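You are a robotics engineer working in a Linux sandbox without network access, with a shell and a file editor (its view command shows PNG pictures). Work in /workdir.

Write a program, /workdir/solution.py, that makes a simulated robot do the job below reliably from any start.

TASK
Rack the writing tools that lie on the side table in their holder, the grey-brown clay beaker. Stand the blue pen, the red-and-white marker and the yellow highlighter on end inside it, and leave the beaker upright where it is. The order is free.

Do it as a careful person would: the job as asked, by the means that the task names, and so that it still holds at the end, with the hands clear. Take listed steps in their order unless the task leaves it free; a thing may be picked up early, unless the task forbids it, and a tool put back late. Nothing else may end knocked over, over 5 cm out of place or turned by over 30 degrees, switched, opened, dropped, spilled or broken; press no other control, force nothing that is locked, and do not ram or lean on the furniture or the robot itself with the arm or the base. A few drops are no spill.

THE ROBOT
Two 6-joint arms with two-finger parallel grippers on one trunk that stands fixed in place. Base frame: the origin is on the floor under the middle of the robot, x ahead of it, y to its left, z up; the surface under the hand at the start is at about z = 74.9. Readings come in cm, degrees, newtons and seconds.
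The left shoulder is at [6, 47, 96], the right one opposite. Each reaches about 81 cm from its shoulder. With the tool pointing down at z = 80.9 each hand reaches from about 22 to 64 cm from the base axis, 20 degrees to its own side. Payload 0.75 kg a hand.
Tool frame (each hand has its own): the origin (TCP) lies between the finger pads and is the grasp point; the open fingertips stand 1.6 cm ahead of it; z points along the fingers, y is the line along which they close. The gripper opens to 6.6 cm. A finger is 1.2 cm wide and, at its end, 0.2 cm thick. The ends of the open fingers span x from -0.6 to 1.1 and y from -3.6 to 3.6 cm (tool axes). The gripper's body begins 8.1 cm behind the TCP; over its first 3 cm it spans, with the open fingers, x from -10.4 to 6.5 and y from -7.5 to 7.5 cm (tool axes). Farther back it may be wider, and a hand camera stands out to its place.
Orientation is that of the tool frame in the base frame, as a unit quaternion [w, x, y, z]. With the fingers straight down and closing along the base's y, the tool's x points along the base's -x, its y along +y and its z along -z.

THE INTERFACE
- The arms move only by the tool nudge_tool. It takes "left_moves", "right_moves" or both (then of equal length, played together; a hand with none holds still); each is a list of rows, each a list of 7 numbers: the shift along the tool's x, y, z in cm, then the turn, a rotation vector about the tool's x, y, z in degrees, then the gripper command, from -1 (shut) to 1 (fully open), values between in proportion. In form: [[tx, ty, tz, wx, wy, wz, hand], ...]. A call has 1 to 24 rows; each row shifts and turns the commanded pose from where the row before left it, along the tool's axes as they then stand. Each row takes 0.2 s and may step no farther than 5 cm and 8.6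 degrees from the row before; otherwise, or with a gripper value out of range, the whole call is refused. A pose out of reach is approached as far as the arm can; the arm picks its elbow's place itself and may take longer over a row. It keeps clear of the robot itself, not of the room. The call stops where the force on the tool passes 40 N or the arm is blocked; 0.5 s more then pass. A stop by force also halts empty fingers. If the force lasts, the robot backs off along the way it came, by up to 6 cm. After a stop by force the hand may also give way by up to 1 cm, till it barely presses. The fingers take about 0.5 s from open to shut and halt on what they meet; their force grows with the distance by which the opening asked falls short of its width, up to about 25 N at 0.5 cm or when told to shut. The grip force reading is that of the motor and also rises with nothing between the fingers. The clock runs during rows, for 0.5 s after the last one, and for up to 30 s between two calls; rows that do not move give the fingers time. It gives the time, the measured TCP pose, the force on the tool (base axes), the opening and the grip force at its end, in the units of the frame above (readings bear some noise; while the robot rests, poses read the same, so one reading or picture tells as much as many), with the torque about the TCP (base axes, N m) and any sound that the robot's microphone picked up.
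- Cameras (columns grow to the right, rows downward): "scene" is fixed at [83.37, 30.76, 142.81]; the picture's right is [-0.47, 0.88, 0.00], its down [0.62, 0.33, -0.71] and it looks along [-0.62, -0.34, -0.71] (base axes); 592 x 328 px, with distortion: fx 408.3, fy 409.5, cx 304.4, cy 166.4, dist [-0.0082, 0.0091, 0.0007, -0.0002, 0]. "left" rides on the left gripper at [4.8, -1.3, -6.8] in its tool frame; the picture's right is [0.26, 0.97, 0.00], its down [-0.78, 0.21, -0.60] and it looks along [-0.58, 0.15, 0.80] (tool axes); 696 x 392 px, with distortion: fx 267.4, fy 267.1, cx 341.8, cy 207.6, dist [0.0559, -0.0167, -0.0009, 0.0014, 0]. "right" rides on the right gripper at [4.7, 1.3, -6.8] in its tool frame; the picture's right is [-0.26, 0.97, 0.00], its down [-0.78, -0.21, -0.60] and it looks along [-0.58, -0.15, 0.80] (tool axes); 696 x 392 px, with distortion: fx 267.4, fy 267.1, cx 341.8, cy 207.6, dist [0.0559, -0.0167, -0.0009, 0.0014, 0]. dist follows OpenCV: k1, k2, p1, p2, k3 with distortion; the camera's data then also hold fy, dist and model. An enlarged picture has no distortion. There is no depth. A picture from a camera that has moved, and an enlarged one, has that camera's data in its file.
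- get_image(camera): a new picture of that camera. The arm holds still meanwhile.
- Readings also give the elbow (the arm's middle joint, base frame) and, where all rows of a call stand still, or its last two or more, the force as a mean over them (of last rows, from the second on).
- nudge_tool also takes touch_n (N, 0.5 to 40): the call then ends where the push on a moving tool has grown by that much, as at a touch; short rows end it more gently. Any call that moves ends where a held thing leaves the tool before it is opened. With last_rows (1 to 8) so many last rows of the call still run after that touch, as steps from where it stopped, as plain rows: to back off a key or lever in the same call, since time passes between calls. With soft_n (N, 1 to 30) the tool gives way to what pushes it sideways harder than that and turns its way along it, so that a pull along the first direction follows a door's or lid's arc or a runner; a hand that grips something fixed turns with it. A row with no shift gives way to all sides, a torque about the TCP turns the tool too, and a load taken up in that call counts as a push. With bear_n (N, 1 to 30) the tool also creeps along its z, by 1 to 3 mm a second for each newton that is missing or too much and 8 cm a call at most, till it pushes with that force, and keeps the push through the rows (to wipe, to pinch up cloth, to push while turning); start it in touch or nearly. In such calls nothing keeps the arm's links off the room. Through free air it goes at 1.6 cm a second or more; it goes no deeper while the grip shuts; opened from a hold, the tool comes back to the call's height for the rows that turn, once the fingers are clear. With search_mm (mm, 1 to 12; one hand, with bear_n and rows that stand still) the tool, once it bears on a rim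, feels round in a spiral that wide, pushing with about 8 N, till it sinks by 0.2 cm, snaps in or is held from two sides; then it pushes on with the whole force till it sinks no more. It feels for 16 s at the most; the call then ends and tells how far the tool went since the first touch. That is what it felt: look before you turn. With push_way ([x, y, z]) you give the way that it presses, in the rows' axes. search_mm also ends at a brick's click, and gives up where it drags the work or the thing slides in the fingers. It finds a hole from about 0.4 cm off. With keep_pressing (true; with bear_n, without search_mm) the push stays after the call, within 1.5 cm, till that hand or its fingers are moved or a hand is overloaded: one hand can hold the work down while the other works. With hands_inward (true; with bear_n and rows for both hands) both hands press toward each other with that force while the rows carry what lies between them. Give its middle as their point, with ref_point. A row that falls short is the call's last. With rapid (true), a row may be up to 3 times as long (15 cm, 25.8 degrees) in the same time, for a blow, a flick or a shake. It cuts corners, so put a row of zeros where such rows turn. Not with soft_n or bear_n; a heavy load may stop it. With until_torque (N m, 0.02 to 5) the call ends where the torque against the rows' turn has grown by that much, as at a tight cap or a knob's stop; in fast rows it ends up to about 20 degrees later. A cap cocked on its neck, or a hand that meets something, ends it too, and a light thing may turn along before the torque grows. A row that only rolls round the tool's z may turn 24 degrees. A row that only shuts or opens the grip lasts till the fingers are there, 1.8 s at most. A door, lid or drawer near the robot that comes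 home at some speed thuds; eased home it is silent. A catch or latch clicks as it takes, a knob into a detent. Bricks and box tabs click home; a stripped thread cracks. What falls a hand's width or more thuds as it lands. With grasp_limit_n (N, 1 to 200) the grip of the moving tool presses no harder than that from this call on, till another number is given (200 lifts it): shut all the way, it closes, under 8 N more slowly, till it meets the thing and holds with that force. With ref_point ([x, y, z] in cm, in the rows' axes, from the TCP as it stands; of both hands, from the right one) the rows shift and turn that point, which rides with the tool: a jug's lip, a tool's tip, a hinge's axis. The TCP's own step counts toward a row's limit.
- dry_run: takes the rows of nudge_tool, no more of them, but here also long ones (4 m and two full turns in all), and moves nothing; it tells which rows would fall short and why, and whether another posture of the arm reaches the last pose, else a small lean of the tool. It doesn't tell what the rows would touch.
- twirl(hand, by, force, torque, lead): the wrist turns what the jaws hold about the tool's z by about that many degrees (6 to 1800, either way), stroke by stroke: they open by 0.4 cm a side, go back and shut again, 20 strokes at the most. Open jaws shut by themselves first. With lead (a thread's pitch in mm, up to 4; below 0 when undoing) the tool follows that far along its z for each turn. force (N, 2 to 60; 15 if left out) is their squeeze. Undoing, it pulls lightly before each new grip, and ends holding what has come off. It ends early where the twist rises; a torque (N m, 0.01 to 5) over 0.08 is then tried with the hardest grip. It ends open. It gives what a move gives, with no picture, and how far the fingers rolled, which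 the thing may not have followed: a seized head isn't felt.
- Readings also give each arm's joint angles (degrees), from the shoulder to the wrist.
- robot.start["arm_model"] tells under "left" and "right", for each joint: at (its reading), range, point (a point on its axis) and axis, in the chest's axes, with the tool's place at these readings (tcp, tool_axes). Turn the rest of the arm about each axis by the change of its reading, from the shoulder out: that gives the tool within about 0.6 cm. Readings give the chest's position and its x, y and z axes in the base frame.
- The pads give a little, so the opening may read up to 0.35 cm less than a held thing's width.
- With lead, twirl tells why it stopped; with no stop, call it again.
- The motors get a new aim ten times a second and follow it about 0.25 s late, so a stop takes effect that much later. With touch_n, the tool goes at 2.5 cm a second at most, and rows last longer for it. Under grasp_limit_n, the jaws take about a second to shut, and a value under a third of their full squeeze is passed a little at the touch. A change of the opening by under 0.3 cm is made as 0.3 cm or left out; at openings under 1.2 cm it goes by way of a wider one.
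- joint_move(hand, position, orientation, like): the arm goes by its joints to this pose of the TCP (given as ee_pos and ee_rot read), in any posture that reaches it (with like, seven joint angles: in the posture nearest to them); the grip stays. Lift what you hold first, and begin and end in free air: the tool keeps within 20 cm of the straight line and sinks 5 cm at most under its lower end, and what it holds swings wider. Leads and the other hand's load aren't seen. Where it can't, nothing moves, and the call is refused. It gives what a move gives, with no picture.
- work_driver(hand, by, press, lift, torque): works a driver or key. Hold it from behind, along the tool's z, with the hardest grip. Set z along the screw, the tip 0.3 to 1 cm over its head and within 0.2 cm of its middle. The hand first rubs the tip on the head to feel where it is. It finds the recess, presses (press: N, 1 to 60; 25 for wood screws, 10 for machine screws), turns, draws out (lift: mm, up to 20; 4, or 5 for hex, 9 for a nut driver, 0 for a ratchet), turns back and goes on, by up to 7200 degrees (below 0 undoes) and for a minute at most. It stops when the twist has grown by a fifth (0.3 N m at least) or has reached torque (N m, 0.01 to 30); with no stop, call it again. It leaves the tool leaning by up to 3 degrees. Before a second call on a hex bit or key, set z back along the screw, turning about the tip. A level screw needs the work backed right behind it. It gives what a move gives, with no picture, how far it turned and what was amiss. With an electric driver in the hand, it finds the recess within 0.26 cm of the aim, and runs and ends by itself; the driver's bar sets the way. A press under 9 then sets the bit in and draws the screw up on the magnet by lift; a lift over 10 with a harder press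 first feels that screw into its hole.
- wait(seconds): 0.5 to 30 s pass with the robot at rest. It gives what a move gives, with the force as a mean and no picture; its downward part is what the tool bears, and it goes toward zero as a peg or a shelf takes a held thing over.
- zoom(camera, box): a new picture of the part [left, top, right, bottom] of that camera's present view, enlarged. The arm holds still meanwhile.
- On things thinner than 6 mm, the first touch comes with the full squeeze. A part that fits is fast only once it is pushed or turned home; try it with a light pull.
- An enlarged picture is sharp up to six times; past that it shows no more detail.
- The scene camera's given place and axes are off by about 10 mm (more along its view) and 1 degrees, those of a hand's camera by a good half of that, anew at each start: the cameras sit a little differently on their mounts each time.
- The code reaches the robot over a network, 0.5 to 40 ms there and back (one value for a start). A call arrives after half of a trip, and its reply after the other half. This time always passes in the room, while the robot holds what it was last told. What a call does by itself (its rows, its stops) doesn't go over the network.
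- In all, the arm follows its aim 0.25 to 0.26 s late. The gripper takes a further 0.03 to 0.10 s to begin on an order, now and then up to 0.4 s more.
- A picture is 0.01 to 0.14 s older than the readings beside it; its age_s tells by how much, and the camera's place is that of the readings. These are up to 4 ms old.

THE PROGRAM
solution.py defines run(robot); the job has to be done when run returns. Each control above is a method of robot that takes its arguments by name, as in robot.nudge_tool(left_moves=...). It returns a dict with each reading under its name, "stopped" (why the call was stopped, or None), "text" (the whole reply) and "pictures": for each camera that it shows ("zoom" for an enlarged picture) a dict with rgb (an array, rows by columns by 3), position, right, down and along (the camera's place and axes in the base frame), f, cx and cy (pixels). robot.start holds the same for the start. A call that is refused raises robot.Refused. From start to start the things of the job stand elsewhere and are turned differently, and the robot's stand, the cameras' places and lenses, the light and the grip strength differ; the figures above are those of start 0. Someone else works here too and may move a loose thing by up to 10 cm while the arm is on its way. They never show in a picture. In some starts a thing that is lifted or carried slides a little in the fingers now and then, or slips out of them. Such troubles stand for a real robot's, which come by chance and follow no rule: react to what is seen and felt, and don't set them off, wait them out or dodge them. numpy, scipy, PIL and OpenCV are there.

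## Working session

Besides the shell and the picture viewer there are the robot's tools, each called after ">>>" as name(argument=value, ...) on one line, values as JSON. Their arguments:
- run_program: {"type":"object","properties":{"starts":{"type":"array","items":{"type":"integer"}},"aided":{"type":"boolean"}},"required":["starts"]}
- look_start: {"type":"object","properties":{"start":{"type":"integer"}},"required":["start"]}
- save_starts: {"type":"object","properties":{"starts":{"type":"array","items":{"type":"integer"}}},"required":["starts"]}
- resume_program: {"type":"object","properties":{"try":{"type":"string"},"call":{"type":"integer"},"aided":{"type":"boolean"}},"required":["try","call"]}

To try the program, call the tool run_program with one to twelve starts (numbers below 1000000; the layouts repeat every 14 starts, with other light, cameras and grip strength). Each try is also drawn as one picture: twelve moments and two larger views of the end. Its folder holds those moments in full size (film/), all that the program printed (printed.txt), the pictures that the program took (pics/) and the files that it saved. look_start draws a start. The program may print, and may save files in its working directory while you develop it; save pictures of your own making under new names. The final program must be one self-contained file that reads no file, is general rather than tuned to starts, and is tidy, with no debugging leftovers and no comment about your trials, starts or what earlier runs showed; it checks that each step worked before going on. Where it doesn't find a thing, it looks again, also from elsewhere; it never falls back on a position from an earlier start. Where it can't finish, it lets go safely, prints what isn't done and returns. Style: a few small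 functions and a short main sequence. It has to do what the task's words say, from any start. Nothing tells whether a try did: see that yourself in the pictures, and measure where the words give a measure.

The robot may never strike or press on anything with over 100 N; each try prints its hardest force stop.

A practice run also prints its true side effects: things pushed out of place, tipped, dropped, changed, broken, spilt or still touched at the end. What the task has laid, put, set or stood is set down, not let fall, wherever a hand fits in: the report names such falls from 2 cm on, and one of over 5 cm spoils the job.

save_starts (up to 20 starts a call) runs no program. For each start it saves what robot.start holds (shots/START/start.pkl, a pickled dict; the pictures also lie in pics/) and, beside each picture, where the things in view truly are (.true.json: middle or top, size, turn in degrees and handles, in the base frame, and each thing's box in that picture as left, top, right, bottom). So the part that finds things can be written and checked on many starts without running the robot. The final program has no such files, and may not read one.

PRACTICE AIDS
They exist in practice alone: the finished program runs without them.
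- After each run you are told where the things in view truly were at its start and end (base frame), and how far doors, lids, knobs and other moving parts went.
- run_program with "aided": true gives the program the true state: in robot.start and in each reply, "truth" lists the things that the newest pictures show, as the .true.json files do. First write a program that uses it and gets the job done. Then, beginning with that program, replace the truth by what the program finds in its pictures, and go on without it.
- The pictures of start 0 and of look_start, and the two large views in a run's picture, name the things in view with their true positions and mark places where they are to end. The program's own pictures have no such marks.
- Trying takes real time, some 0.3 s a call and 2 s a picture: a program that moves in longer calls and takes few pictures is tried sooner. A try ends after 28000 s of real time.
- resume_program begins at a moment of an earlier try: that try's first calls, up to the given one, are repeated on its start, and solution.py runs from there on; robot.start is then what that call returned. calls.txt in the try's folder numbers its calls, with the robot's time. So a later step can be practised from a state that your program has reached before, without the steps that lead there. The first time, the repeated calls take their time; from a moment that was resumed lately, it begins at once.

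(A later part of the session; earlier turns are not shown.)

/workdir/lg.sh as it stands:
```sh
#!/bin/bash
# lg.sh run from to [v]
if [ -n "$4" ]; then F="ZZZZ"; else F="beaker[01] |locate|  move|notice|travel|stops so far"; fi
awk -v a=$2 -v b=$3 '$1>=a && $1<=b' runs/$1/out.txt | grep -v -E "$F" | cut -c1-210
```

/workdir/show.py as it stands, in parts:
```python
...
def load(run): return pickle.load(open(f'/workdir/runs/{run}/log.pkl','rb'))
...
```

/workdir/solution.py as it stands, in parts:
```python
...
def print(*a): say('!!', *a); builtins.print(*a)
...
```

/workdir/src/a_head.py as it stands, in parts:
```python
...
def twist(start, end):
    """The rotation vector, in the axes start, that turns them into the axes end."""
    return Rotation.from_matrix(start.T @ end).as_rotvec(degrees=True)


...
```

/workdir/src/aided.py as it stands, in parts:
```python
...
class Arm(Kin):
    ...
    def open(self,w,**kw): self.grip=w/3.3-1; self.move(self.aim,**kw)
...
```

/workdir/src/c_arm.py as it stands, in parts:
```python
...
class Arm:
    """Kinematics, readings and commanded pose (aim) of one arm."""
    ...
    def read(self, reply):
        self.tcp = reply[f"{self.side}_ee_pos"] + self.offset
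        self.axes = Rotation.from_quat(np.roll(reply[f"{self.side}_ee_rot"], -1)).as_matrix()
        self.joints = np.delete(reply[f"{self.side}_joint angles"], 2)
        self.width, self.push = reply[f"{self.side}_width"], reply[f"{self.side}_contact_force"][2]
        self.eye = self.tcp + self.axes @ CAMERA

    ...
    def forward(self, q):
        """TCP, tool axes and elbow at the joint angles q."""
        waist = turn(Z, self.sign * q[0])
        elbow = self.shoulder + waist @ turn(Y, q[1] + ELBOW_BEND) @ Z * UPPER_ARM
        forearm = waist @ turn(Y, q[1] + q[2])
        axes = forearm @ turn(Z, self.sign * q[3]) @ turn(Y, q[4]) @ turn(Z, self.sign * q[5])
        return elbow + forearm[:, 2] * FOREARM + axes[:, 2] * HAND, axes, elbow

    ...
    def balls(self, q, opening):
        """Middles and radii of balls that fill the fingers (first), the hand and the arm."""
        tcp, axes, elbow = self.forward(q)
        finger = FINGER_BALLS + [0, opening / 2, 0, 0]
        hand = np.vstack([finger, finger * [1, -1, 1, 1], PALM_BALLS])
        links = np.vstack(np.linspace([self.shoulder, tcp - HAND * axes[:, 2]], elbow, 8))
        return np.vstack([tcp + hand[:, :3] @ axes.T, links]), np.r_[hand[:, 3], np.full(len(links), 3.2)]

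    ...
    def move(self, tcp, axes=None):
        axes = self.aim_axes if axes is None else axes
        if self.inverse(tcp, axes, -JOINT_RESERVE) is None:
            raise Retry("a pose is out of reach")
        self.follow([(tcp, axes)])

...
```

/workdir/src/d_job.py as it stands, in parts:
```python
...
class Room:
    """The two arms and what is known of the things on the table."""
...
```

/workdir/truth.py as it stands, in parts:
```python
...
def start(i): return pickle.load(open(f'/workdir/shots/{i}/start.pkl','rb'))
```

```bash
cd /workdir && grep -n -E "== pick|touch|!!" runs/011_start11/out.txt | cut -c1-160 | head -50; ./lg.sh 011_start11 96 135 v | grep -E "move|touch|hover|!!"
```

```text
26:    8 == pick highlighter left order -1 lean 27.00 roll 8 True
49:   36   touch [0.2,-0.1,-0.1] sink 0.15
135:   80 == pick marker left order 1 lean 18.00 roll 0 True
156:  112 !! TEXT left hand out of reach, approached as far as the arm can: row 1 (row 1: the arm would meet the robot's body; short by 0.5 cm and 0.0 degrees)
158:  112 !! TEXT left hand out of reach, approached as far as the arm can: row 1 (row 1: the arm would meet the robot's body; short by 0.6 cm and 0.0 degrees)
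160:  112   touch [0.2,-0.3,0.5] sink 0.00
196:  134 !! Setback: the marker met something on its way into the beaker.
231:  144 !! Setback: the marker met something on its way into the beaker.
278:  158 !! Setback: the marker met something on its way into the beaker.
313:  168 !! Setback: the marker met something on its way into the beaker.
357:  198 == pick marker left order 1 lean 27.00 roll 0 True
376:  224   touch [0.1,0.0,3.8] sink 0.00
381:  228 !! Setback: the fingers missed the marker.
412:  235 == pick marker left order 1 lean 27.00 roll 0 True
431:  262   touch [0.2,-0.1,3.7] sink 0.00
436:  266 !! Setback: the fingers missed the marker.
467:  272 == pick pen right order 1 lean 27.00 roll 0 True
489:  301   touch [0.2,0.1,0.2] sink 0.00
554:  341 !! Setback: the pen met something on its way into the beaker.
621:  373 !! TRUE moved clay beaker [46.10,0.20,79.60] 0
657:  388 == pick marker left order 1 lean 18.00 roll 0 True
676:  415   touch [0.1,0.0,3.8] sink 0.00
681:  419 !! Setback: the fingers missed the marker.
714:  426 == pick marker left order 1 lean 27.00 roll 0 True
733:  452   touch [0.1,0.0,3.7] sink 0.00
738:  456 !! Setback: the fingers missed the marker.
771:  463 == pick marker left order 1 lean 27.00 roll 0 True
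790:  490   touch [0.1,0.0,3.8] sink 0.00
795:  494 !! Setback: the fingers missed the marker.
828:  500 == pick marker left order 1 lean 27.00 roll 0 True
847:  527   touch [0.3,0.0,3.7] sink 0.00
852:  531 !! Setback: the fingers missed the marker.
885:  538 == pick marker left order 1 lean 18.00 roll 0 True
906:  566   touch [0.2,0.0,2.5] sink 0.00
911:  570 !! Setback: the fingers missed the marker.
944:  577 == pick marker left order 1 lean 27.00 roll 0 True
963:  604   touch [0.0,0.0,3.7] sink 0.00
968:  608 !! Setback: the fingers missed the marker.
1001:  614 == pick marker left order -1 lean 18.00 roll 0 True
1021:  642   touch [0.2,-0.1,3.1] sink 0.00
1026:  646 !! Setback: the fingers missed the marker.
1059:  652 == pick marker left order 1 lean 9.00 roll 0 True
1079:  679   touch [0.3,-0.1,3.2] sink 0.00
1084:  683 !! Setback: the fingers missed the marker.
1117:  690 == pick marker left order -1 lean 27.00 roll 8 True
1139:  716   touch [0.2,-0.1,2.0] sink 0.15
1144:  720 !! Setback: the fingers missed the marker.
1177:  726 == pick marker left order -1 lean 18.00 roll 0 True
1198:  751   touch [0.2,-0.1,2.5] sink 0.00
1203:  755 !! Setback: the fingers missed the marker.
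  100    move left [30.9,7.1,87.4] err [0.4,-0.1,0.8] F 5.60 w 0.00 q [60,19,103,-9,40,-155]
  100    move left [30.9,7.0,87.4] err [0.4,-0.2,0.7] F 5.60 w 0.00 q [60,20,103,-9,40,-155]
  103    move left [30.9,7.1,87.3] err [0.4,-0.1,0.7] F -1.70 w 6.60 q [60,20,103,-9,40,-155]
  103   #73 hover marker [left] score 0.77 shift [[-0.7,-1.0,0.0],[-0.4,-0.7,0.0]] TRUE-err [-0.3,-0.4,0.0]
  104    move left [31.5,8.0,87.3] err [0.4,-0.1,0.7] F -0.80 w 3.98 q [60,20,103,-9,40,-155]
  105    move left [29.6,8.0,84.3] err [0.4,-0.1,0.8] F 5.90 w 3.98 q [63,21,107,-13,35,-148]
  106    move left [29.5,8.0,81.3] err [0.3,-0.1,0.8] F 5.10 w 3.98 q [63,25,108,-15,30,-145]
  106   #76 hover marker [left] score 0.37 off [-0.1,0.0,-4.7] TRUE-err [0.2,0.3,0.0]
  107    move left [29.2,8.3,81.1] err [0.1,0.3,-0.4] F -3.30 w 3.98 q [63,25,108,-14,32,-147]
  108    move left [29.4,7.9,79.2] err [0.3,-0.2,0.6] F 5.60 w 3.98 q [63,28,108,-15,28,-145]
  108   #77 hover marker [left] score 0.31 off [-0.2,0.2,-2.5] TRUE-err [0.1,0.4,0.0]
  109    move left [29.4,7.9,78.6] err [0.2,-0.1,0.6] F 5.30 w 3.98 q [63,29,108,-16,27,-145]
  110    move left [29.4,7.8,78.1] err [0.2,-0.2,0.7] F 5.80 w 3.98 q [63,30,108,-16,26,-144]
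  110    move left [29.4,7.8,77.5] err [0.2,-0.2,0.6] F 4.80 w 3.98 q [63,30,108,-17,26,-144]
  111    move left [29.4,7.7,77.2] err [0.3,-0.4,0.9] F 5.40 w 3.98 q [63,31,108,-17,25,-144]
  112 !! TEXT left hand out of reach, approached as far as the arm can: row 1 (row 1: the arm would meet the robot's body; short by 0.5 cm and 0.0 degrees)
  112    move left [29.5,7.8,77.1] err [0.3,-0.4,1.4] F 6.40 w 3.98 q [63,31,108,-17,25,-144]
  112 !! TEXT left hand out of reach, approached as far as the arm can: row 1 (row 1: the arm would meet the robot's body; short by 0.6 cm and 0.0 degrees)
  112    move left [29.5,7.8,77.1] err [0.4,-0.5,1.9] F 5.80 w 3.98 q [63,31,108,-17,25,-144]
  112   touch [0.2,-0.3,0.5] sink 0.00
  113    move left [29.2,8.3,77.1] err [0.1,0.0,0.2] F -9.70 w 3.98 q [63,31,108,-16,26,-145]
  114    move left [29.2,8.3,77.1] err [0.1,0.0,0.2] F -10.00 w 2.18 q [63,31,108,-16,27,-145]
  115    move left [29.1,8.4,77.1] err [0.1,0.1,0.2] F -1.40 w 1.56 q [63,31,108,-16,26,-145]
  117    move left [29.1,8.6,84.8] err [0.0,0.3,0.0] F -8.70 w 1.56 q [63,20,107,-12,38,-150]
  128    move left [48.5,0.4,105.3] err [0.0,-0.3,1.0] F -1.70 w 1.56 q [32,42,57,79,69,-88]
  129    move right [30.8,-22.3,117.8] err [0.3,0.0,-0.2] F 11.10 w 6.60 q [41,-16,88,7,82,-14]
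  131    move left [48.8,0.3,102.6] err [0.3,-0.6,-0.5] F -3.50 w 1.56 q [30,42,64,84,70,-97]
  132    move left [48.4,0.5,101.4] err [0.0,-0.4,1.8] F 4.80 w 1.56 q [30,42,66,86,70,-102]
  134    move left [48.5,0.6,101.3] err [0.0,-0.3,1.8] F 2.00 w 1.56 q [30,42,66,85,70,-101]
  134 !! Setback: the marker met something on its way into the beaker.
  135    move left [48.6,0.6,101.6] err [0.2,-0.3,-0.3] F -5.60 w 1.56 q [30,42,65,84,70,-98]
```

```bash
cd /workdir && grep -n -E "== pick|touch|!!" runs/011_start8/out.txt | cut -c1-200 | head -50; grep -B16 -m1 "stopped\|force on" runs/011_start8/out.txt | cut -c1-180
```

```text
26:    9 == pick highlighter left order -1 lean 27.00 roll 0 True
49:   38   touch [0.0,-0.2,-0.2] sink 0.00
60:   49 !! TEXT stopped in row 11 (left hand): the held thing left the tool; the commanded pose is now the measured one
61:   49 !! Setback: the highlighter slipped out.
90:   56 == pick highlighter left order 1 lean 27.00 roll 8 True
112:   84   touch [0.1,-0.1,0.2] sink 0.15
198:  129 == pick marker left order 1 lean 27.00 roll 0 True
221:  162   touch [0.0,-0.1,-0.1] sink 0.00
311:  215 == pick pen right order -1 lean 27.00 roll 0 True
330:  239 !! TEXT stops so far: 1, the hardest at 40 N
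331:  239 !! TEXT stopped in row 1 (right hand): the force on the tool passed its limit at 40 N (the readings are from after the stop); the commanded pose is now the measured one
332:  239 !! Setback: stopped in row 1 (right hand): the force on the tool passed its limit at 40 N (the readings are from after the stop); the commanded pose is now the measured one.
333:  240 !! TEXT stops so far: 1, the hardest at 40 N
336:  244 !! TEXT stops so far: 1, the hardest at 40 N
339:  248 !! TEXT stops so far: 1, the hardest at 40 N
348:  253 !! TEXT stops so far: 1, the hardest at 40 N
367:  253 == pick pen right order -1 lean 27.00 roll 0 True
368:  262 !! TEXT stops so far: 1, the hardest at 40 N
371:  266 !! TEXT stops so far: 1, the hardest at 40 N
373:  267 !! TEXT stops so far: 1, the hardest at 40 N
375:  268 !! TEXT stops so far: 1, the hardest at 40 N
381:  270 !! TEXT stops so far: 1, the hardest at 40 N
383:  271 !! TEXT stops so far: 1, the hardest at 40 N
385:  272 !! TEXT stops so far: 1, the hardest at 40 N
388:  273 !! TEXT stops so far: 1, the hardest at 40 N
390:  274 !! TEXT stops so far: 1, the hardest at 40 N
393:  275 !! TEXT stops so far: 1, the hardest at 40 N
395:  276 !! TEXT stops so far: 1, the hardest at 40 N
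397:  276 !! TEXT stops so far: 1, the hardest at 40 N
399:  277 !! TEXT stops so far: 1, the hardest at 40 N
401:  278 !! TEXT stops so far: 1, the hardest at 40 N
403:  278   touch [-0.1,-0.2,0.3] sink 0.00
404:  279 !! TEXT stops so far: 1, the hardest at 40 N
406:  280 !! TEXT stops so far: 1, the hardest at 40 N
408:  281 !! TEXT stops so far: 1, the hardest at 40 N
410:  282 !! TEXT stops so far: 1, the hardest at 40 N
418:  289 !! TEXT stops so far: 1, the hardest at 40 N
419:  292 !! TEXT stops so far: 1, the hardest at 40 N
422:  295 !! TEXT stops so far: 1, the hardest at 40 N
432:  297 !! TEXT stops so far: 1, the hardest at 40 N
434:  298 !! TEXT stops so far: 1, the hardest at 40 N
445:  300 !! TEXT stops so far: 1, the hardest at 40 N
447:  301 !! TEXT stops so far: 1, the hardest at 40 N
449:  302 !! TEXT stops so far: 1, the hardest at 40 N
451:  302 !! TEXT stops so far: 1, the hardest at 40 N
461:  305 !! TEXT stops so far: 1, the hardest at 40 N
463:  305 !! TEXT stops so far: 1, the hardest at 40 N
465:  306 !! TEXT stops so far: 1, the hardest at 40 N
467:  307 !! TEXT stops so far: 1, the hardest at 40 N
469:  308 !! TEXT stops so far: 1, the hardest at 40 N
   35    move left [38.7,12.8,78.4] err [0.1,-0.4,0.8] F 4.90 w 3.88 q [54,35,99,-40,39,-86]
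   36    move left [38.7,12.9,77.7] err [0.1,-0.3,0.7] F 5.80 w 3.88 q [54,36,99,-40,38,-86]
   37    move left [38.6,13.0,77.0] err [0.0,-0.3,0.6] F 5.60 w 3.88 q [54,37,99,-41,38,-85]
   38    move left [38.6,13.0,76.4] err [-0.1,-0.2,0.5] F 7.80 w 3.86 q [54,38,99,-41,37,-85]
   38    move left [38.7,13.0,76.4] err [-0.1,-0.3,1.1] F 16.50 w 3.96 q [54,38,99,-42,37,-84]
   38   touch [0.0,-0.2,-0.2] sink 0.00
   39    move left [38.6,12.9,76.4] err [-0.1,-0.3,0.3] F 2.60 w 3.88 q [54,38,99,-41,37,-85]
   40    move left [38.7,12.9,76.4] err [-0.1,-0.3,0.3] F 3.30 w 2.08 q [54,38,99,-42,37,-85]
   41    move left [38.7,12.9,76.4] err [-0.1,-0.3,0.3] F 2.20 w 1.56 q [54,38,99,-41,37,-85]
   43    move left [38.3,13.5,82.7] err [-0.4,0.3,-1.3] F -9.20 w 1.56 q [54,29,99,-34,46,-94]
   43   #26 notice beaker [scene] score 0.99 TRUE-err [0.9,-0.6,0.1]
   43   #27 notice bottle [scene] score 0.14 TRUE-err [-7.5,-5.0,0.1]
   43  rack highlighter [[-2.9,0.0,12.7],[-0.5,0.0,0.7]] gate [-0.5,0.0,9.5] above [66.9,31.8,83.3,-84.4,62.8,110.5]
   43   travel left spread 13.23 steps 52 [6.1,4.0]
   43   way0 [[43.0,14.0,83.0],[45.0,18.0,88.0],[47.0,22.0,93.0],[48.0,25.0,98.0],[48.0,25.0,101.0],[47.0,19.0,99.0],[47.0,13.0,97.0],[45.0,6.0,96.0]]
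   43   way1 [[43.0,14.0,83.0],[46.0,16.0,85.0],[47.0,18.0,89.0],[47.0,16.0,92.0],[47.0,14.0,92.0],[47.0,9.0,91.0],[47.0,9.0,93.0],[45.0,6.0,96.0]]
   49 !! TEXT stopped in row 11 (left hand): the held thing left the tool; the commanded pose is now the measured one
```

```bash
cd /workdir && ./lg.sh 011_start11 135 230 v | grep -E "move|touch|hover|!!|lay|gate" | cut -c1-150; echo; ./lg.sh 011_start8 222 283 v | grep -E "move|touch|hover|Setb" | cut -c1-150
```

```text
  135    move left [48.6,0.6,101.6] err [0.2,-0.3,-0.3] F -5.60 w 1.56 q [30,42,65,84,70,-98]
  136    move right [30.8,-22.3,117.8] err [0.3,0.0,-0.2] F 10.10 w 6.60 q [41,-16,88,7,82,-14]
  136  rack marker [[2.7,0.3,14.1],[1.0,-0.6,0.7]] gate [1.0,-0.6,9.5] above [31.2,32.9,76.1,87.8,58.5,-99.4]
  138    move left [48.9,0.6,103.5] err [0.5,-0.2,-0.6] F -2.20 w 1.56 q [31,35,73,86,59,-96]
  139    move right [30.8,-22.3,117.8] err [0.3,0.0,-0.2] F 11.10 w 6.60 q [41,-16,88,7,82,-14]
  141    move left [48.6,0.5,102.8] err [0.4,-0.2,0.2] F -0.70 w 1.56 q [31,35,75,87,59,-99]
  142    move left [48.4,0.6,101.2] err [0.2,-0.1,2.0] F 4.40 w 1.56 q [31,36,78,90,59,-105]
  142   off gate [0.3,0.0,6.0] 0.65
  144    move left [48.7,0.6,101.0] err [0.3,-0.1,1.8] F 4.40 w 1.56 q [31,36,78,91,58,-106]
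  144 !! Setback: the marker met something on its way into the beaker.
  145    move left [48.7,0.6,101.0] err [0.3,-0.1,-0.7] F -7.30 w 1.56 q [31,36,77,89,58,-102]
  146    move right [30.8,-22.3,117.8] err [0.3,0.0,-0.2] F 11.50 w 6.60 q [41,-16,88,7,82,-14]
  146  rack marker [[2.7,0.3,14.1],[1.0,-0.6,0.7]] gate [1.0,-0.6,9.5] above [31.1,32.6,77.2,88.9,58.5,-101.1]
  148    move left [48.7,0.6,103.0] err [0.4,-0.2,-1.0] F -8.10 w 1.56 q [31,34,76,87,58,-98]
  149    move right [30.8,-22.3,117.8] err [0.3,0.0,-0.2] F 11.00 w 6.60 q [41,-16,88,7,82,-14]
  151    move left [48.8,0.4,103.1] err [0.4,-0.2,0.2] F -0.70 w 1.56 q [31,34,76,89,58,-102]
  152    move left [48.7,0.5,101.3] err [0.3,-0.1,2.0] F 5.40 w 1.56 q [31,35,79,92,58,-108]
  152   off gate [0.5,-0.2,5.9] 1.06
  154    move left [48.4,0.6,102.0] err [0.4,-0.2,-1.0] F -8.20 w 1.56 q [31,34,79,91,58,-103]
  155    move left [48.2,0.7,101.6] err [0.2,-0.1,2.0] F 5.50 w 1.56 q [31,34,80,93,58,-108]
  155   off gate [0.0,0.0,6.3] 1.34
  157    move left [48.2,0.9,101.2] err [0.1,-0.1,1.6] F 0.60 w 1.56 q [31,34,80,92,58,-107]
  158    move left [48.3,0.9,99.9] err [0.2,-0.1,1.6] F 3.20 w 1.56 q [31,36,80,93,58,-109]
  158 !! Setback: the marker met something on its way into the beaker.
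  159    move left [48.4,0.8,101.1] err [0.3,-0.2,-1.0] F -8.10 w 1.56 q [31,35,78,90,58,-102]
  160    move right [30.7,-22.3,117.8] err [0.3,0.0,-0.2] F 10.70 w 6.60 q [41,-16,88,7,82,-14]
  160  rack marker [[2.8,0.4,14.0],[0.8,-0.8,0.7]] gate [0.8,-0.8,9.5] above [29.3,39.9,66.2,87.1,70.8,-98.7]
  162    move left [48.4,0.6,105.5] err [-0.1,-0.3,1.5] F -1.30 w 1.56 q [30,39,65,86,70,-96]
  163    move right [30.7,-22.3,117.8] err [0.3,0.0,-0.2] F 11.80 w 6.60 q [41,-16,88,7,82,-14]
  165    move left [48.5,0.6,104.6] err [-0.1,-0.3,1.7] F 4.80 w 1.56 q [30,40,65,86,71,-98]
  166    move left [48.6,0.7,101.3] err [0.0,-0.3,1.9] F 5.10 w 1.56 q [29,42,67,88,71,-103]
  166   off gate [0.1,0.1,5.8] 1.22
  168    move left [48.5,0.7,101.4] err [0.1,-0.3,1.9] F 4.30 w 1.56 q [29,42,68,89,71,-104]
  168 !! Setback: the marker met something on its way into the beaker.
  169    move left [48.5,0.7,101.6] err [0.1,-0.3,-0.3] F -5.10 w 1.56 q [29,42,67,88,71,-100]
  170    move right [30.7,-22.3,117.8] err [0.3,0.0,-0.2] F 11.30 w 6.60 q [41,-16,88,7,82,-14]
  170  lay down [[42.0,13.7,75.8],[30.8,6.1,75.8]] 8
  185    move left [37.1,12.2,89.7] err [0.2,-0.3,0.3] F -3.70 w 1.56 q [41,23,91,18,64,65]
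  187    move left [39.9,12.7,81.2] err [-0.1,-0.1,1.7] F 3.30 w 1.56 q [38,34,92,20,54,58]
  188    move left [40.0,12.7,81.3] err [0.0,-0.1,1.3] F 0.20 w 1.56 q [38,34,91,20,54,58]
  189    move left [40.1,12.6,81.2] err [0.1,-0.2,1.8] F 4.40 w 1.56 q [38,34,91,20,54,58]
  190    move left [39.6,13.0,81.3] err [-0.4,0.2,-0.1] F -8.40 w 1.56 q [38,34,91,19,56,59]
  191    move left [39.6,13.0,81.4] err [-0.4,0.2,-0.1] F -8.70 w 3.26 q [38,34,91,19,56,59]
  192    move left [39.8,12.8,89.2] err [-0.1,0.0,-0.3] F -8.70 w 3.26 q [38,27,86,18,67,63]
  196    move left [30.9,21.5,119.0] err [0.4,-0.4,1.0] F 5.10 w 6.56 q [42,-16,86,6,84,-12]
  198    move right [30.7,-22.3,117.8] err [0.3,0.0,-0.2] F 10.40 w 6.60 q [41,-16,88,7,82,-14]
  209    move left [30.4,22.5,119.0] err [0.3,-0.4,1.0] F 5.20 w 0.00 q [42,-16,86,6,84,-12]
  214    move left [39.7,13.9,91.2] err [0.0,-0.2,1.6] F 0.00 w 0.00 q [34,33,75,25,84,63]
  215    move left [39.7,13.9,91.2] err [0.0,-0.2,1.6] F 1.50 w 0.00 q [34,33,75,25,84,63]
  217    move left [39.7,13.8,91.2] err [0.0,-0.3,1.6] F 2.30 w 6.56 q [34,33,75,25,84,63]
  217   #176 hover marker [left] score 0.65 shift [[0.0,0.5,0.0],[0.1,0.5,0.0]] TRUE-err [0.3,0.0,0.2]
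  218    move left [39.6,13.4,91.1] err [0.0,-0.2,1.5] F -0.80 w 3.98 q [34,33,75,25,84,63]
  220    move left [39.9,13.9,85.6] err [0.3,-0.4,2.1] F 4.80 w 3.98 q [34,36,80,25,76,58]
  220    move left [39.9,13.9,82.5] err [0.2,-0.4,2.0] F 5.40 w 3.98 q [34,39,81,26,72,57]
  220   #179 hover marker [left] score 0.44 off [-0.4,0.2,-5.9] TRUE-err [0.1,-0.6,0.2]
  221    move left [39.5,14.2,82.2] err [0.1,-0.2,0.7] F -2.40 w 3.98 q [34,39,82,26,72,57]
  222    move left [39.7,14.1,80.5] err [0.3,-0.3,2.0] F 4.90 w 3.98 q [34,41,82,26,69,56]
  222   #180 hover marker [left] score 0.33 off [-0.2,0.0,-3.9] TRUE-err [0.0,-0.6,0.2]
  223    move left [39.5,14.1,80.6] err [0.1,-0.1,1.2] F 0.60 w 3.98 q [34,41,82,26,70,56]
  224    move left [39.6,14.1,80.4] err [0.0,-0.1,1.7] F 3.80 w 3.98 q [34,41,82,26,70,56]
  224   touch [0.1,0.0,3.8] sink 0.00
  224    move left [39.5,14.1,80.7] err [-0.1,-0.1,0.6] F -3.30 w 3.98 q [34,41,82,26,71,56]
  226    move left [39.5,14.1,80.7] err [-0.1,-0.1,0.6] F -3.50 w 2.18 q [34,41,82,26,71,56]
  227    move left [39.5,14.1,80.7] err [-0.1,-0.1,0.6] F -3.90 w 0.00 q [34,41,82,26,71,56]
  228    move left [39.5,14.2,80.7] err [-0.1,0.0,0.6] F 0.20 w 4.01 q [34,41,82,26,71,56]
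  228 !! Setback: the fingers missed the marker.
  230    move left [39.5,14.1,89.9] err [0.0,0.0,-0.2] F -8.60 w 4.01 q [34,34,76,25,84,63]

  224    move right [31.9,-19.9,117.1] err [0.2,0.1,-0.9] F 0.40 w 0.00 q [43,-11,85,6,81,-11]
  228    move right [42.1,-20.0,89.3] err [-0.3,0.0,-0.3] F 4.90 w 0.00 q [48,22,96,-30,62,-82]
  229    move right [42.1,-19.9,89.2] err [-0.2,0.1,-0.4] F 6.10 w 0.00 q [48,22,96,-30,62,-82]
  230    move right [42.1,-19.9,89.2] err [-0.2,0.1,-0.4] F 3.60 w 6.58 q [48,22,96,-30,62,-82]
  230   #153 hover pen [right] score 0.73 shift [[2.6,-1.8,0.0],[1.7,-3.2,0.0]] TRUE-err [2.4,-0.1,0.0]
  232    move right [39.9,-17.4,89.1] err [-0.3,0.0,-0.5] F 1.80 w 3.28 q [48,23,96,-30,62,-82]
  233    move right [41.7,-20.1,83.2] err [-0.6,0.3,-0.3] F 6.50 w 3.28 q [44,26,104,-36,47,-84]
  234    move right [41.8,-20.2,80.1] err [-0.4,0.2,-0.4] F 4.90 w 3.28 q [43,30,104,-38,44,-81]
  234   #156 hover pen [right] score 0.81 off [-1.3,0.8,-3.5] TRUE-err [-1.2,3.5,0.0]
  235    move right [40.3,-19.9,79.5] err [-0.6,-0.3,-2.0] F -9.70 w 3.28 q [45,30,106,-38,44,-81]
  236    move right [40.5,-19.6,78.0] err [-0.3,0.0,-0.5] F 4.80 w 3.28 q [45,32,107,-41,40,-77]
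  236   #157 hover pen [right] score 0.53 off [0.1,0.6,-1.4] TRUE-err [-1.2,4.0,0.0]
  237    move right [40.4,-19.5,76.9] err [-0.3,0.0,0.1] F 14.70 w 3.34 q [45,33,107,-42,39,-76]
  238    move right [40.5,-19.5,76.9] err [-0.2,-0.1,0.6] F 25.30 w 3.40 q [45,33,107,-43,39,-75]
  239 !! Setback: stopped in row 1 (right hand): the force on the tool passed its limit at 40 N (the readings are from after the stop); the commanded 
  240    move right [40.2,-19.8,85.6] err [-0.3,-0.3,-1.3] F -8.40 w 3.28 q [45,22,105,-34,51,-88]
  244    move right [31.4,-18.0,117.1] err [0.1,0.0,-0.9] F -8.60 w 6.58 q [41,-10,84,6,80,-14]
  248    move left [31.1,26.6,118.0] err [-0.2,0.3,0.1] F 11.90 w 6.56 q [33,-20,92,10,83,-22]
  253    move left [47.9,31.6,112.5] err [-0.6,0.3,0.5] F -10.90 w 6.56 q [6,15,64,34,98,-83]
  262    move right [33.5,-20.6,117.2] err [0.1,-0.1,-0.8] F -3.80 w 0.00 q [40,-10,83,7,81,-14]
  266    move right [43.0,-20.3,90.2] err [0.2,0.2,0.6] F 6.00 w 0.00 q [47,21,96,-30,61,-82]
  267    move right [43.0,-20.4,90.2] err [0.2,0.1,0.6] F 6.20 w 0.00 q [47,21,96,-31,61,-82]
  268    move right [42.9,-20.4,90.1] err [0.2,0.1,0.5] F 3.80 w 6.58 q [47,22,96,-31,61,-83]
  268   #179 hover pen [right] score 0.83 shift [[1.9,-1.5,0.0],[1.0,-3.0,0.0]] TRUE-err [2.1,-0.4,0.0]
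  270    move right [41.5,-18.2,90.0] err [0.2,0.1,0.4] F 2.40 w 3.28 q [47,22,96,-31,61,-82]
  271    move right [42.4,-20.8,84.3] err [0.1,0.2,0.8] F 5.90 w 3.28 q [43,24,106,-36,46,-84]
  272    move right [42.5,-20.8,81.2] err [0.2,0.2,0.7] F 5.80 w 3.28 q [43,28,106,-39,43,-80]
  272   #182 hover pen [right] score 0.86 off [-1.5,1.0,-4.6] TRUE-err [-0.7,3.1,0.0]
  273    move right [40.6,-20.2,80.5] err [-0.3,-0.2,-1.0] F -6.70 w 3.28 q [46,28,108,-39,43,-80]
  274    move right [41.0,-19.8,79.1] err [0.1,0.1,0.6] F 5.00 w 3.28 q [46,30,108,-42,40,-76]
  274   #183 hover pen [right] score 0.60 off [0.3,0.5,-2.5] TRUE-err [-0.5,3.6,0.0]
  275    move right [40.9,-19.9,78.4] err [0.0,0.0,0.5] F 5.10 w 3.28 q [46,31,108,-42,40,-75]
  276    move right [41.1,-19.8,77.9] err [0.0,-0.1,0.5] F 6.00 w 3.28 q [46,32,108,-43,40,-75]
  276    move right [41.1,-19.6,77.3] err [0.0,0.0,0.5] F 6.40 w 3.28 q [46,33,107,-44,39,-74]
  277    move right [41.1,-19.6,76.9] err [0.1,0.0,0.7] F 12.10 w 3.32 q [46,33,107,-44,39,-73]
  278    move right [41.2,-19.6,76.9] err [0.1,0.0,1.2] F 21.40 w 3.42 q [46,33,107,-45,39,-72]
  278   touch [-0.1,-0.2,0.3] sink 0.00
  279    move right [41.1,-19.6,76.9] err [0.0,-0.1,0.3] F 8.10 w 3.34 q [46,33,107,-44,39,-73]
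  280    move right [41.0,-19.6,76.9] err [0.0,-0.1,0.2] F 3.00 w 1.42 q [46,33,107,-44,39,-74]
  281    move right [41.0,-19.6,76.9] err [-0.1,0.0,0.2] F 4.80 w 0.84 q [46,33,107,-44,39,-74]
  282    move right [40.6,-20.0,83.4] err [-0.5,-0.4,-1.2] F -9.50 w 0.84 q [46,24,107,-36,47,-84]
```

```bash
cd /workdir && cp solution.py sol_dev_backup.py && cat src/a_head.py src/b_vision.py src/c_arm.py src/d_job.py > solution.py && cat >> solution.py <<'EOF'

def say(*a): pass
def note(*a, **k): pass
def run(robot):
    room = Room(robot)
    L, R = room.arms
    def rep(tag, arm):
        print(tag, arm.side, 'lag', np.round(arm.tcp - arm.aim, 2), 'rot', np.round(twist(arm.aim_axes, arm.axes), 1), arm.push)
    def probe(tag, arm):
        arm.move(arm.aim + 4 * Z); arm.move(arm.aim - 4 * Z); rep(tag, arm)
    probe('start', L); probe('start', R)
    R.move(R.aim + 5 * Z); rep('after up', R)
    # stop the left hand by touch
    r = robot.nudge_tool(left_moves=[[0, 0, -2, 0, 0, 0, 1]] * 2 + [[0, 0, 2, 0, 0, 0, 1]] * 3, touch_n=0.5)
    print(r['text'])
    L.read(r); R.read(r)
    L.aim, L.aim_axes = L.tcp, L.axes
    probe('after left stop', L); probe('after left stop', R)
    for arm in (L, R):
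        arm.aim = arm.aim + [1, 1, 1.5]
        probe('drifted', arm)
        r = robot.joint_move(hand=arm.side, position=arm.aim.tolist(), orientation=np.roll(Rotation.from_matrix(arm.aim_axes).as_quat(), 1).tolist(), like=np.insert(arm.joints, 2, 0).tolist())
        print(r['text'])
        arm.read(r); rep('joint_move', arm)
        probe('after joint_move', arm)
        r = robot.joint_move(hand=arm.side, position=arm.aim.tolist(), orientation=np.roll(Rotation.from_matrix(arm.aim_axes).as_quat(), 1).tolist(), like=np.insert(arm.joints, 2, 0).tolist())
        arm.read(r); rep('joint_move 0', arm); print(r['time_s'])
        probe('after joint_move 0', arm)
    probe('end', L)
EOF
python3 - <<'EOF'
import pickle, numpy as np
src=''.join(open('/workdir/src/'+f).read() for f in ['a_head.py','b_vision.py','c_arm.py','d_job.py'])
exec(src)
class R: pass
for s,side,q in ((11,'left',[63,31,108,-17,25,-144]),(13,'right',[52,31,108,48,27,110]),(0,'left',[48,34,108,49,20,122]),(0,'left',[57,30,116,-57,28,-57])):
    r=R(); r.start=pickle.load(open(f'/workdir/shots/{s}/start.pkl','rb'))
    a=Arm(r,side); m,rad=a.balls(np.array(q,float),4)
    g=np.maximum(m[:,0]-17,m[:,2]-83.5)-rad
    i=np.argsort(g)[:3]
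    print(s,a.forward(q)[0].round(1),g[i].round(1),m[i].round(1).tolist(),rad[i])
EOF
```

```text
11 [29.1  7.1 77. ] [0.8 3.  4.3] [[20.8, 14.3, 84.8], [21.9, 5.4, 85.9], [23.3, 12.1, 87.6]] [3.  1.9 2. ]
13 [29.9 -5.5 78.6] [5.3 5.7 7.5] [[24.2, -10.7, 87.2], [24.6, -8.4, 88.5], [26.7, -8.5, 85.1]] [1.9 1.9 2.2]
0 [34.4  7.7 76.3] [ 8.9  9.3 10. ] [[27.8, 10.7, 85.3], [6.0, 47.0, 96.0], [30.0, 18.9, 82.2]] [1.9 3.2 3. ]
0 [35.8 15.6 76.6] [3.8 7.3 7.4] [[23.8, 13.5, 82.4], [26.1, 16.0, 94.1], [26.4, 14.7, 85.7]] [3.  3.3 2. ]
```

>>> run_program(starts=[0], aided=true)

```text
start 0: the program crashed; ended at 17 s after 18 calls; force stops 0; side effects: none; picture: runs/012_start0/film.png
truly, at the start (base frame, cm): pen middle [40.5, -8.5, 75.4], turned -173.0 degrees; clay beaker middle [54.2, 8.2, 79.6], turned 111.0 degrees; marker pen middle [36.6, 3.2, 75.8], turned -66.0 degrees; highlighter middle [40.4, 16.3, 75.7], turned 11.0 degrees; lid middle [60.9, -13.2, 101.2], turned -20.0 degrees; glass water bottle middle [60.9, -13.2, 88.3], turned -20.0 degrees
truly, at the end (base frame, cm): pen middle [40.5, -8.5, 75.4], turned -173.0 degrees; clay beaker middle [54.2, 8.2, 79.6], turned 111.0 degrees; marker pen middle [36.6, 3.2, 75.8], turned -66.0 degrees; highlighter middle [40.4, 16.3, 75.7], turned 11.0 degrees; lid middle [60.9, -13.2, 101.2], turned -20.0 degrees; glass water bottle middle [60.9, -13.2, 88.3], turned -20.0 degrees

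left_grasp_force: 0.0
left_joint angles: [50.6, 11.4, 0.0, 74.7, 0.0, 95.3, 50.6]
left_elbow: [13.48, 37.9, 124.2]
right_ee_pos: [33.63, -11.21, 110.27]
right_ee_rot: [-0.002, 0.0, 1.0, -0.002]
right_contact_force: [-7.6, -8.7, -8.9]
right_torque: [0.33, -0.36, -0.03]
right_width: 6.6
right_grasp_force: 0.1
right_joint angles: [52.3, 21.7, 0.0, 51.7, 0.0, 107.0, 52.3]
right_elbow: [16.2, -33.9, 121.7]
left joints allow a turn about the tool's z of: [220.0, -120.0]
chest position: [-0.01, -0.01, 95.99]
chest axes: [[1.0, 0.0, 0.0], [0.0, 1.0, 0.0], [0.0, 0.0, 1.0]]
stopped in row 1 (left hand): the force on the tool changed by as much as was asked; the commanded pose now lies on the row's line, as far along as the tool got
after left stop left lag [-0.08 -0.11 -0.35] rot [0. 0. 0.] 6.4
after left stop right lag [ 0.17  0.26 -0.76] rot [0.9 0.7 0.1] 11.1
drifted left lag [-0.97 -1.06 -1.86] rot [0. 0. 0.] 7.1
time_s: 12.1
left_ee_pos: [32.97, 16.18, 107.3]
left_ee_rot: [-0.01, 0.0, 1.0, 0.013]
left_contact_force: [-12.2, 13.1, -8.5]
left_torque: [-0.35, -0.24, 0.0]
left_width: 6.6
left_grasp_force: 0.1
left_joint angles: [48.9, 11.4, 0.0, 72.7, -0.1, 97.8, 48.8]
left_elbow: [13.79, 38.1, 124.21]
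right_ee_pos: [33.78, -11.01, 109.21]
right_ee_rot: [-0.011, 0.001, 1.0, -0.013]
right_contact_force: [15.6, 19.0, 11.1]
right_torque: [-0.42, 0.24, 0.0]
right_width: 6.6
right_grasp_force: 0.0
right_joint angles: [52.3, 22.9, 0.0, 51.9, 0.0, 107.1, 52.3]
right_elbow: [16.49, -33.4, 121.3]
chest position: [-0.01, -0.01, 95.99]
chest axes: [[1.0, 0.0, 0.0], [0.0, 1.0, 0.0], [0.0, 0.0, 1.0]]
joint_move left lag [-0.18  0.02 -0.48] rot [-0.3  0.3  0. ] -8.5
after joint_move left lag [ 0.08 -0.21 -1.29] rot [-1.6  1.4  0. ] 7.5
joint_move 0 left lag [ 0.07 -0.21 -1.37] rot [-1.6  1.5  0. ] 5.1
14.9
after joint_move 0 left lag [ 0.08 -0.25 -1.42] rot [-1.6  1.4  0. ] 6.5
Traceback (most recent call last):
  File "solution.py", line 1078, in run
    probe('drifted', arm)
    ~~~~~^^^^^^^^^^^^^^^^
  File "solution.py", line 1067, in probe
    arm.move(arm.aim + 4 * Z); arm.move(arm.aim - 4 * Z); rep(tag, arm)
    ~~~~~~~~^^^^^^^^^^^^^^^^^
  File "solution.py", line 486, in move
    raise Retry("a pose is out of reach")
<run_path>.Retry: a pose is out of reach
```

```bash
cd /workdir && grep -E " lag " runs/012_start0/printed.txt
```

```text
start left lag [ 0.16 -0.25 -0.39] rot [-0.6  0.6  0. ] 6.9
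start right lag [ 0.09  0.15 -0.97] rot [1.3 0.9 0.1] 5.3
after up right lag [-0.01  0.02  0.09] rot [-0.3 -0.2 -0. ] -11.1
after left stop left lag [-0.08 -0.11 -0.35] rot [0. 0. 0.] 6.4
after left stop right lag [ 0.17  0.26 -0.76] rot [0.9 0.7 0.1] 11.1
drifted left lag [-0.97 -1.06 -1.86] rot [0. 0. 0.] 7.1
joint_move left lag [-0.18  0.02 -0.48] rot [-0.3  0.3  0. ] -8.5
after joint_move left lag [ 0.08 -0.21 -1.29] rot [-1.6  1.4  0. ] 7.5
joint_move 0 left lag [ 0.07 -0.21 -1.37] rot [-1.6  1.5  0. ] 5.1
after joint_move 0 left lag [ 0.08 -0.25 -1.42] rot [-1.6  1.4  0. ] 6.5
```

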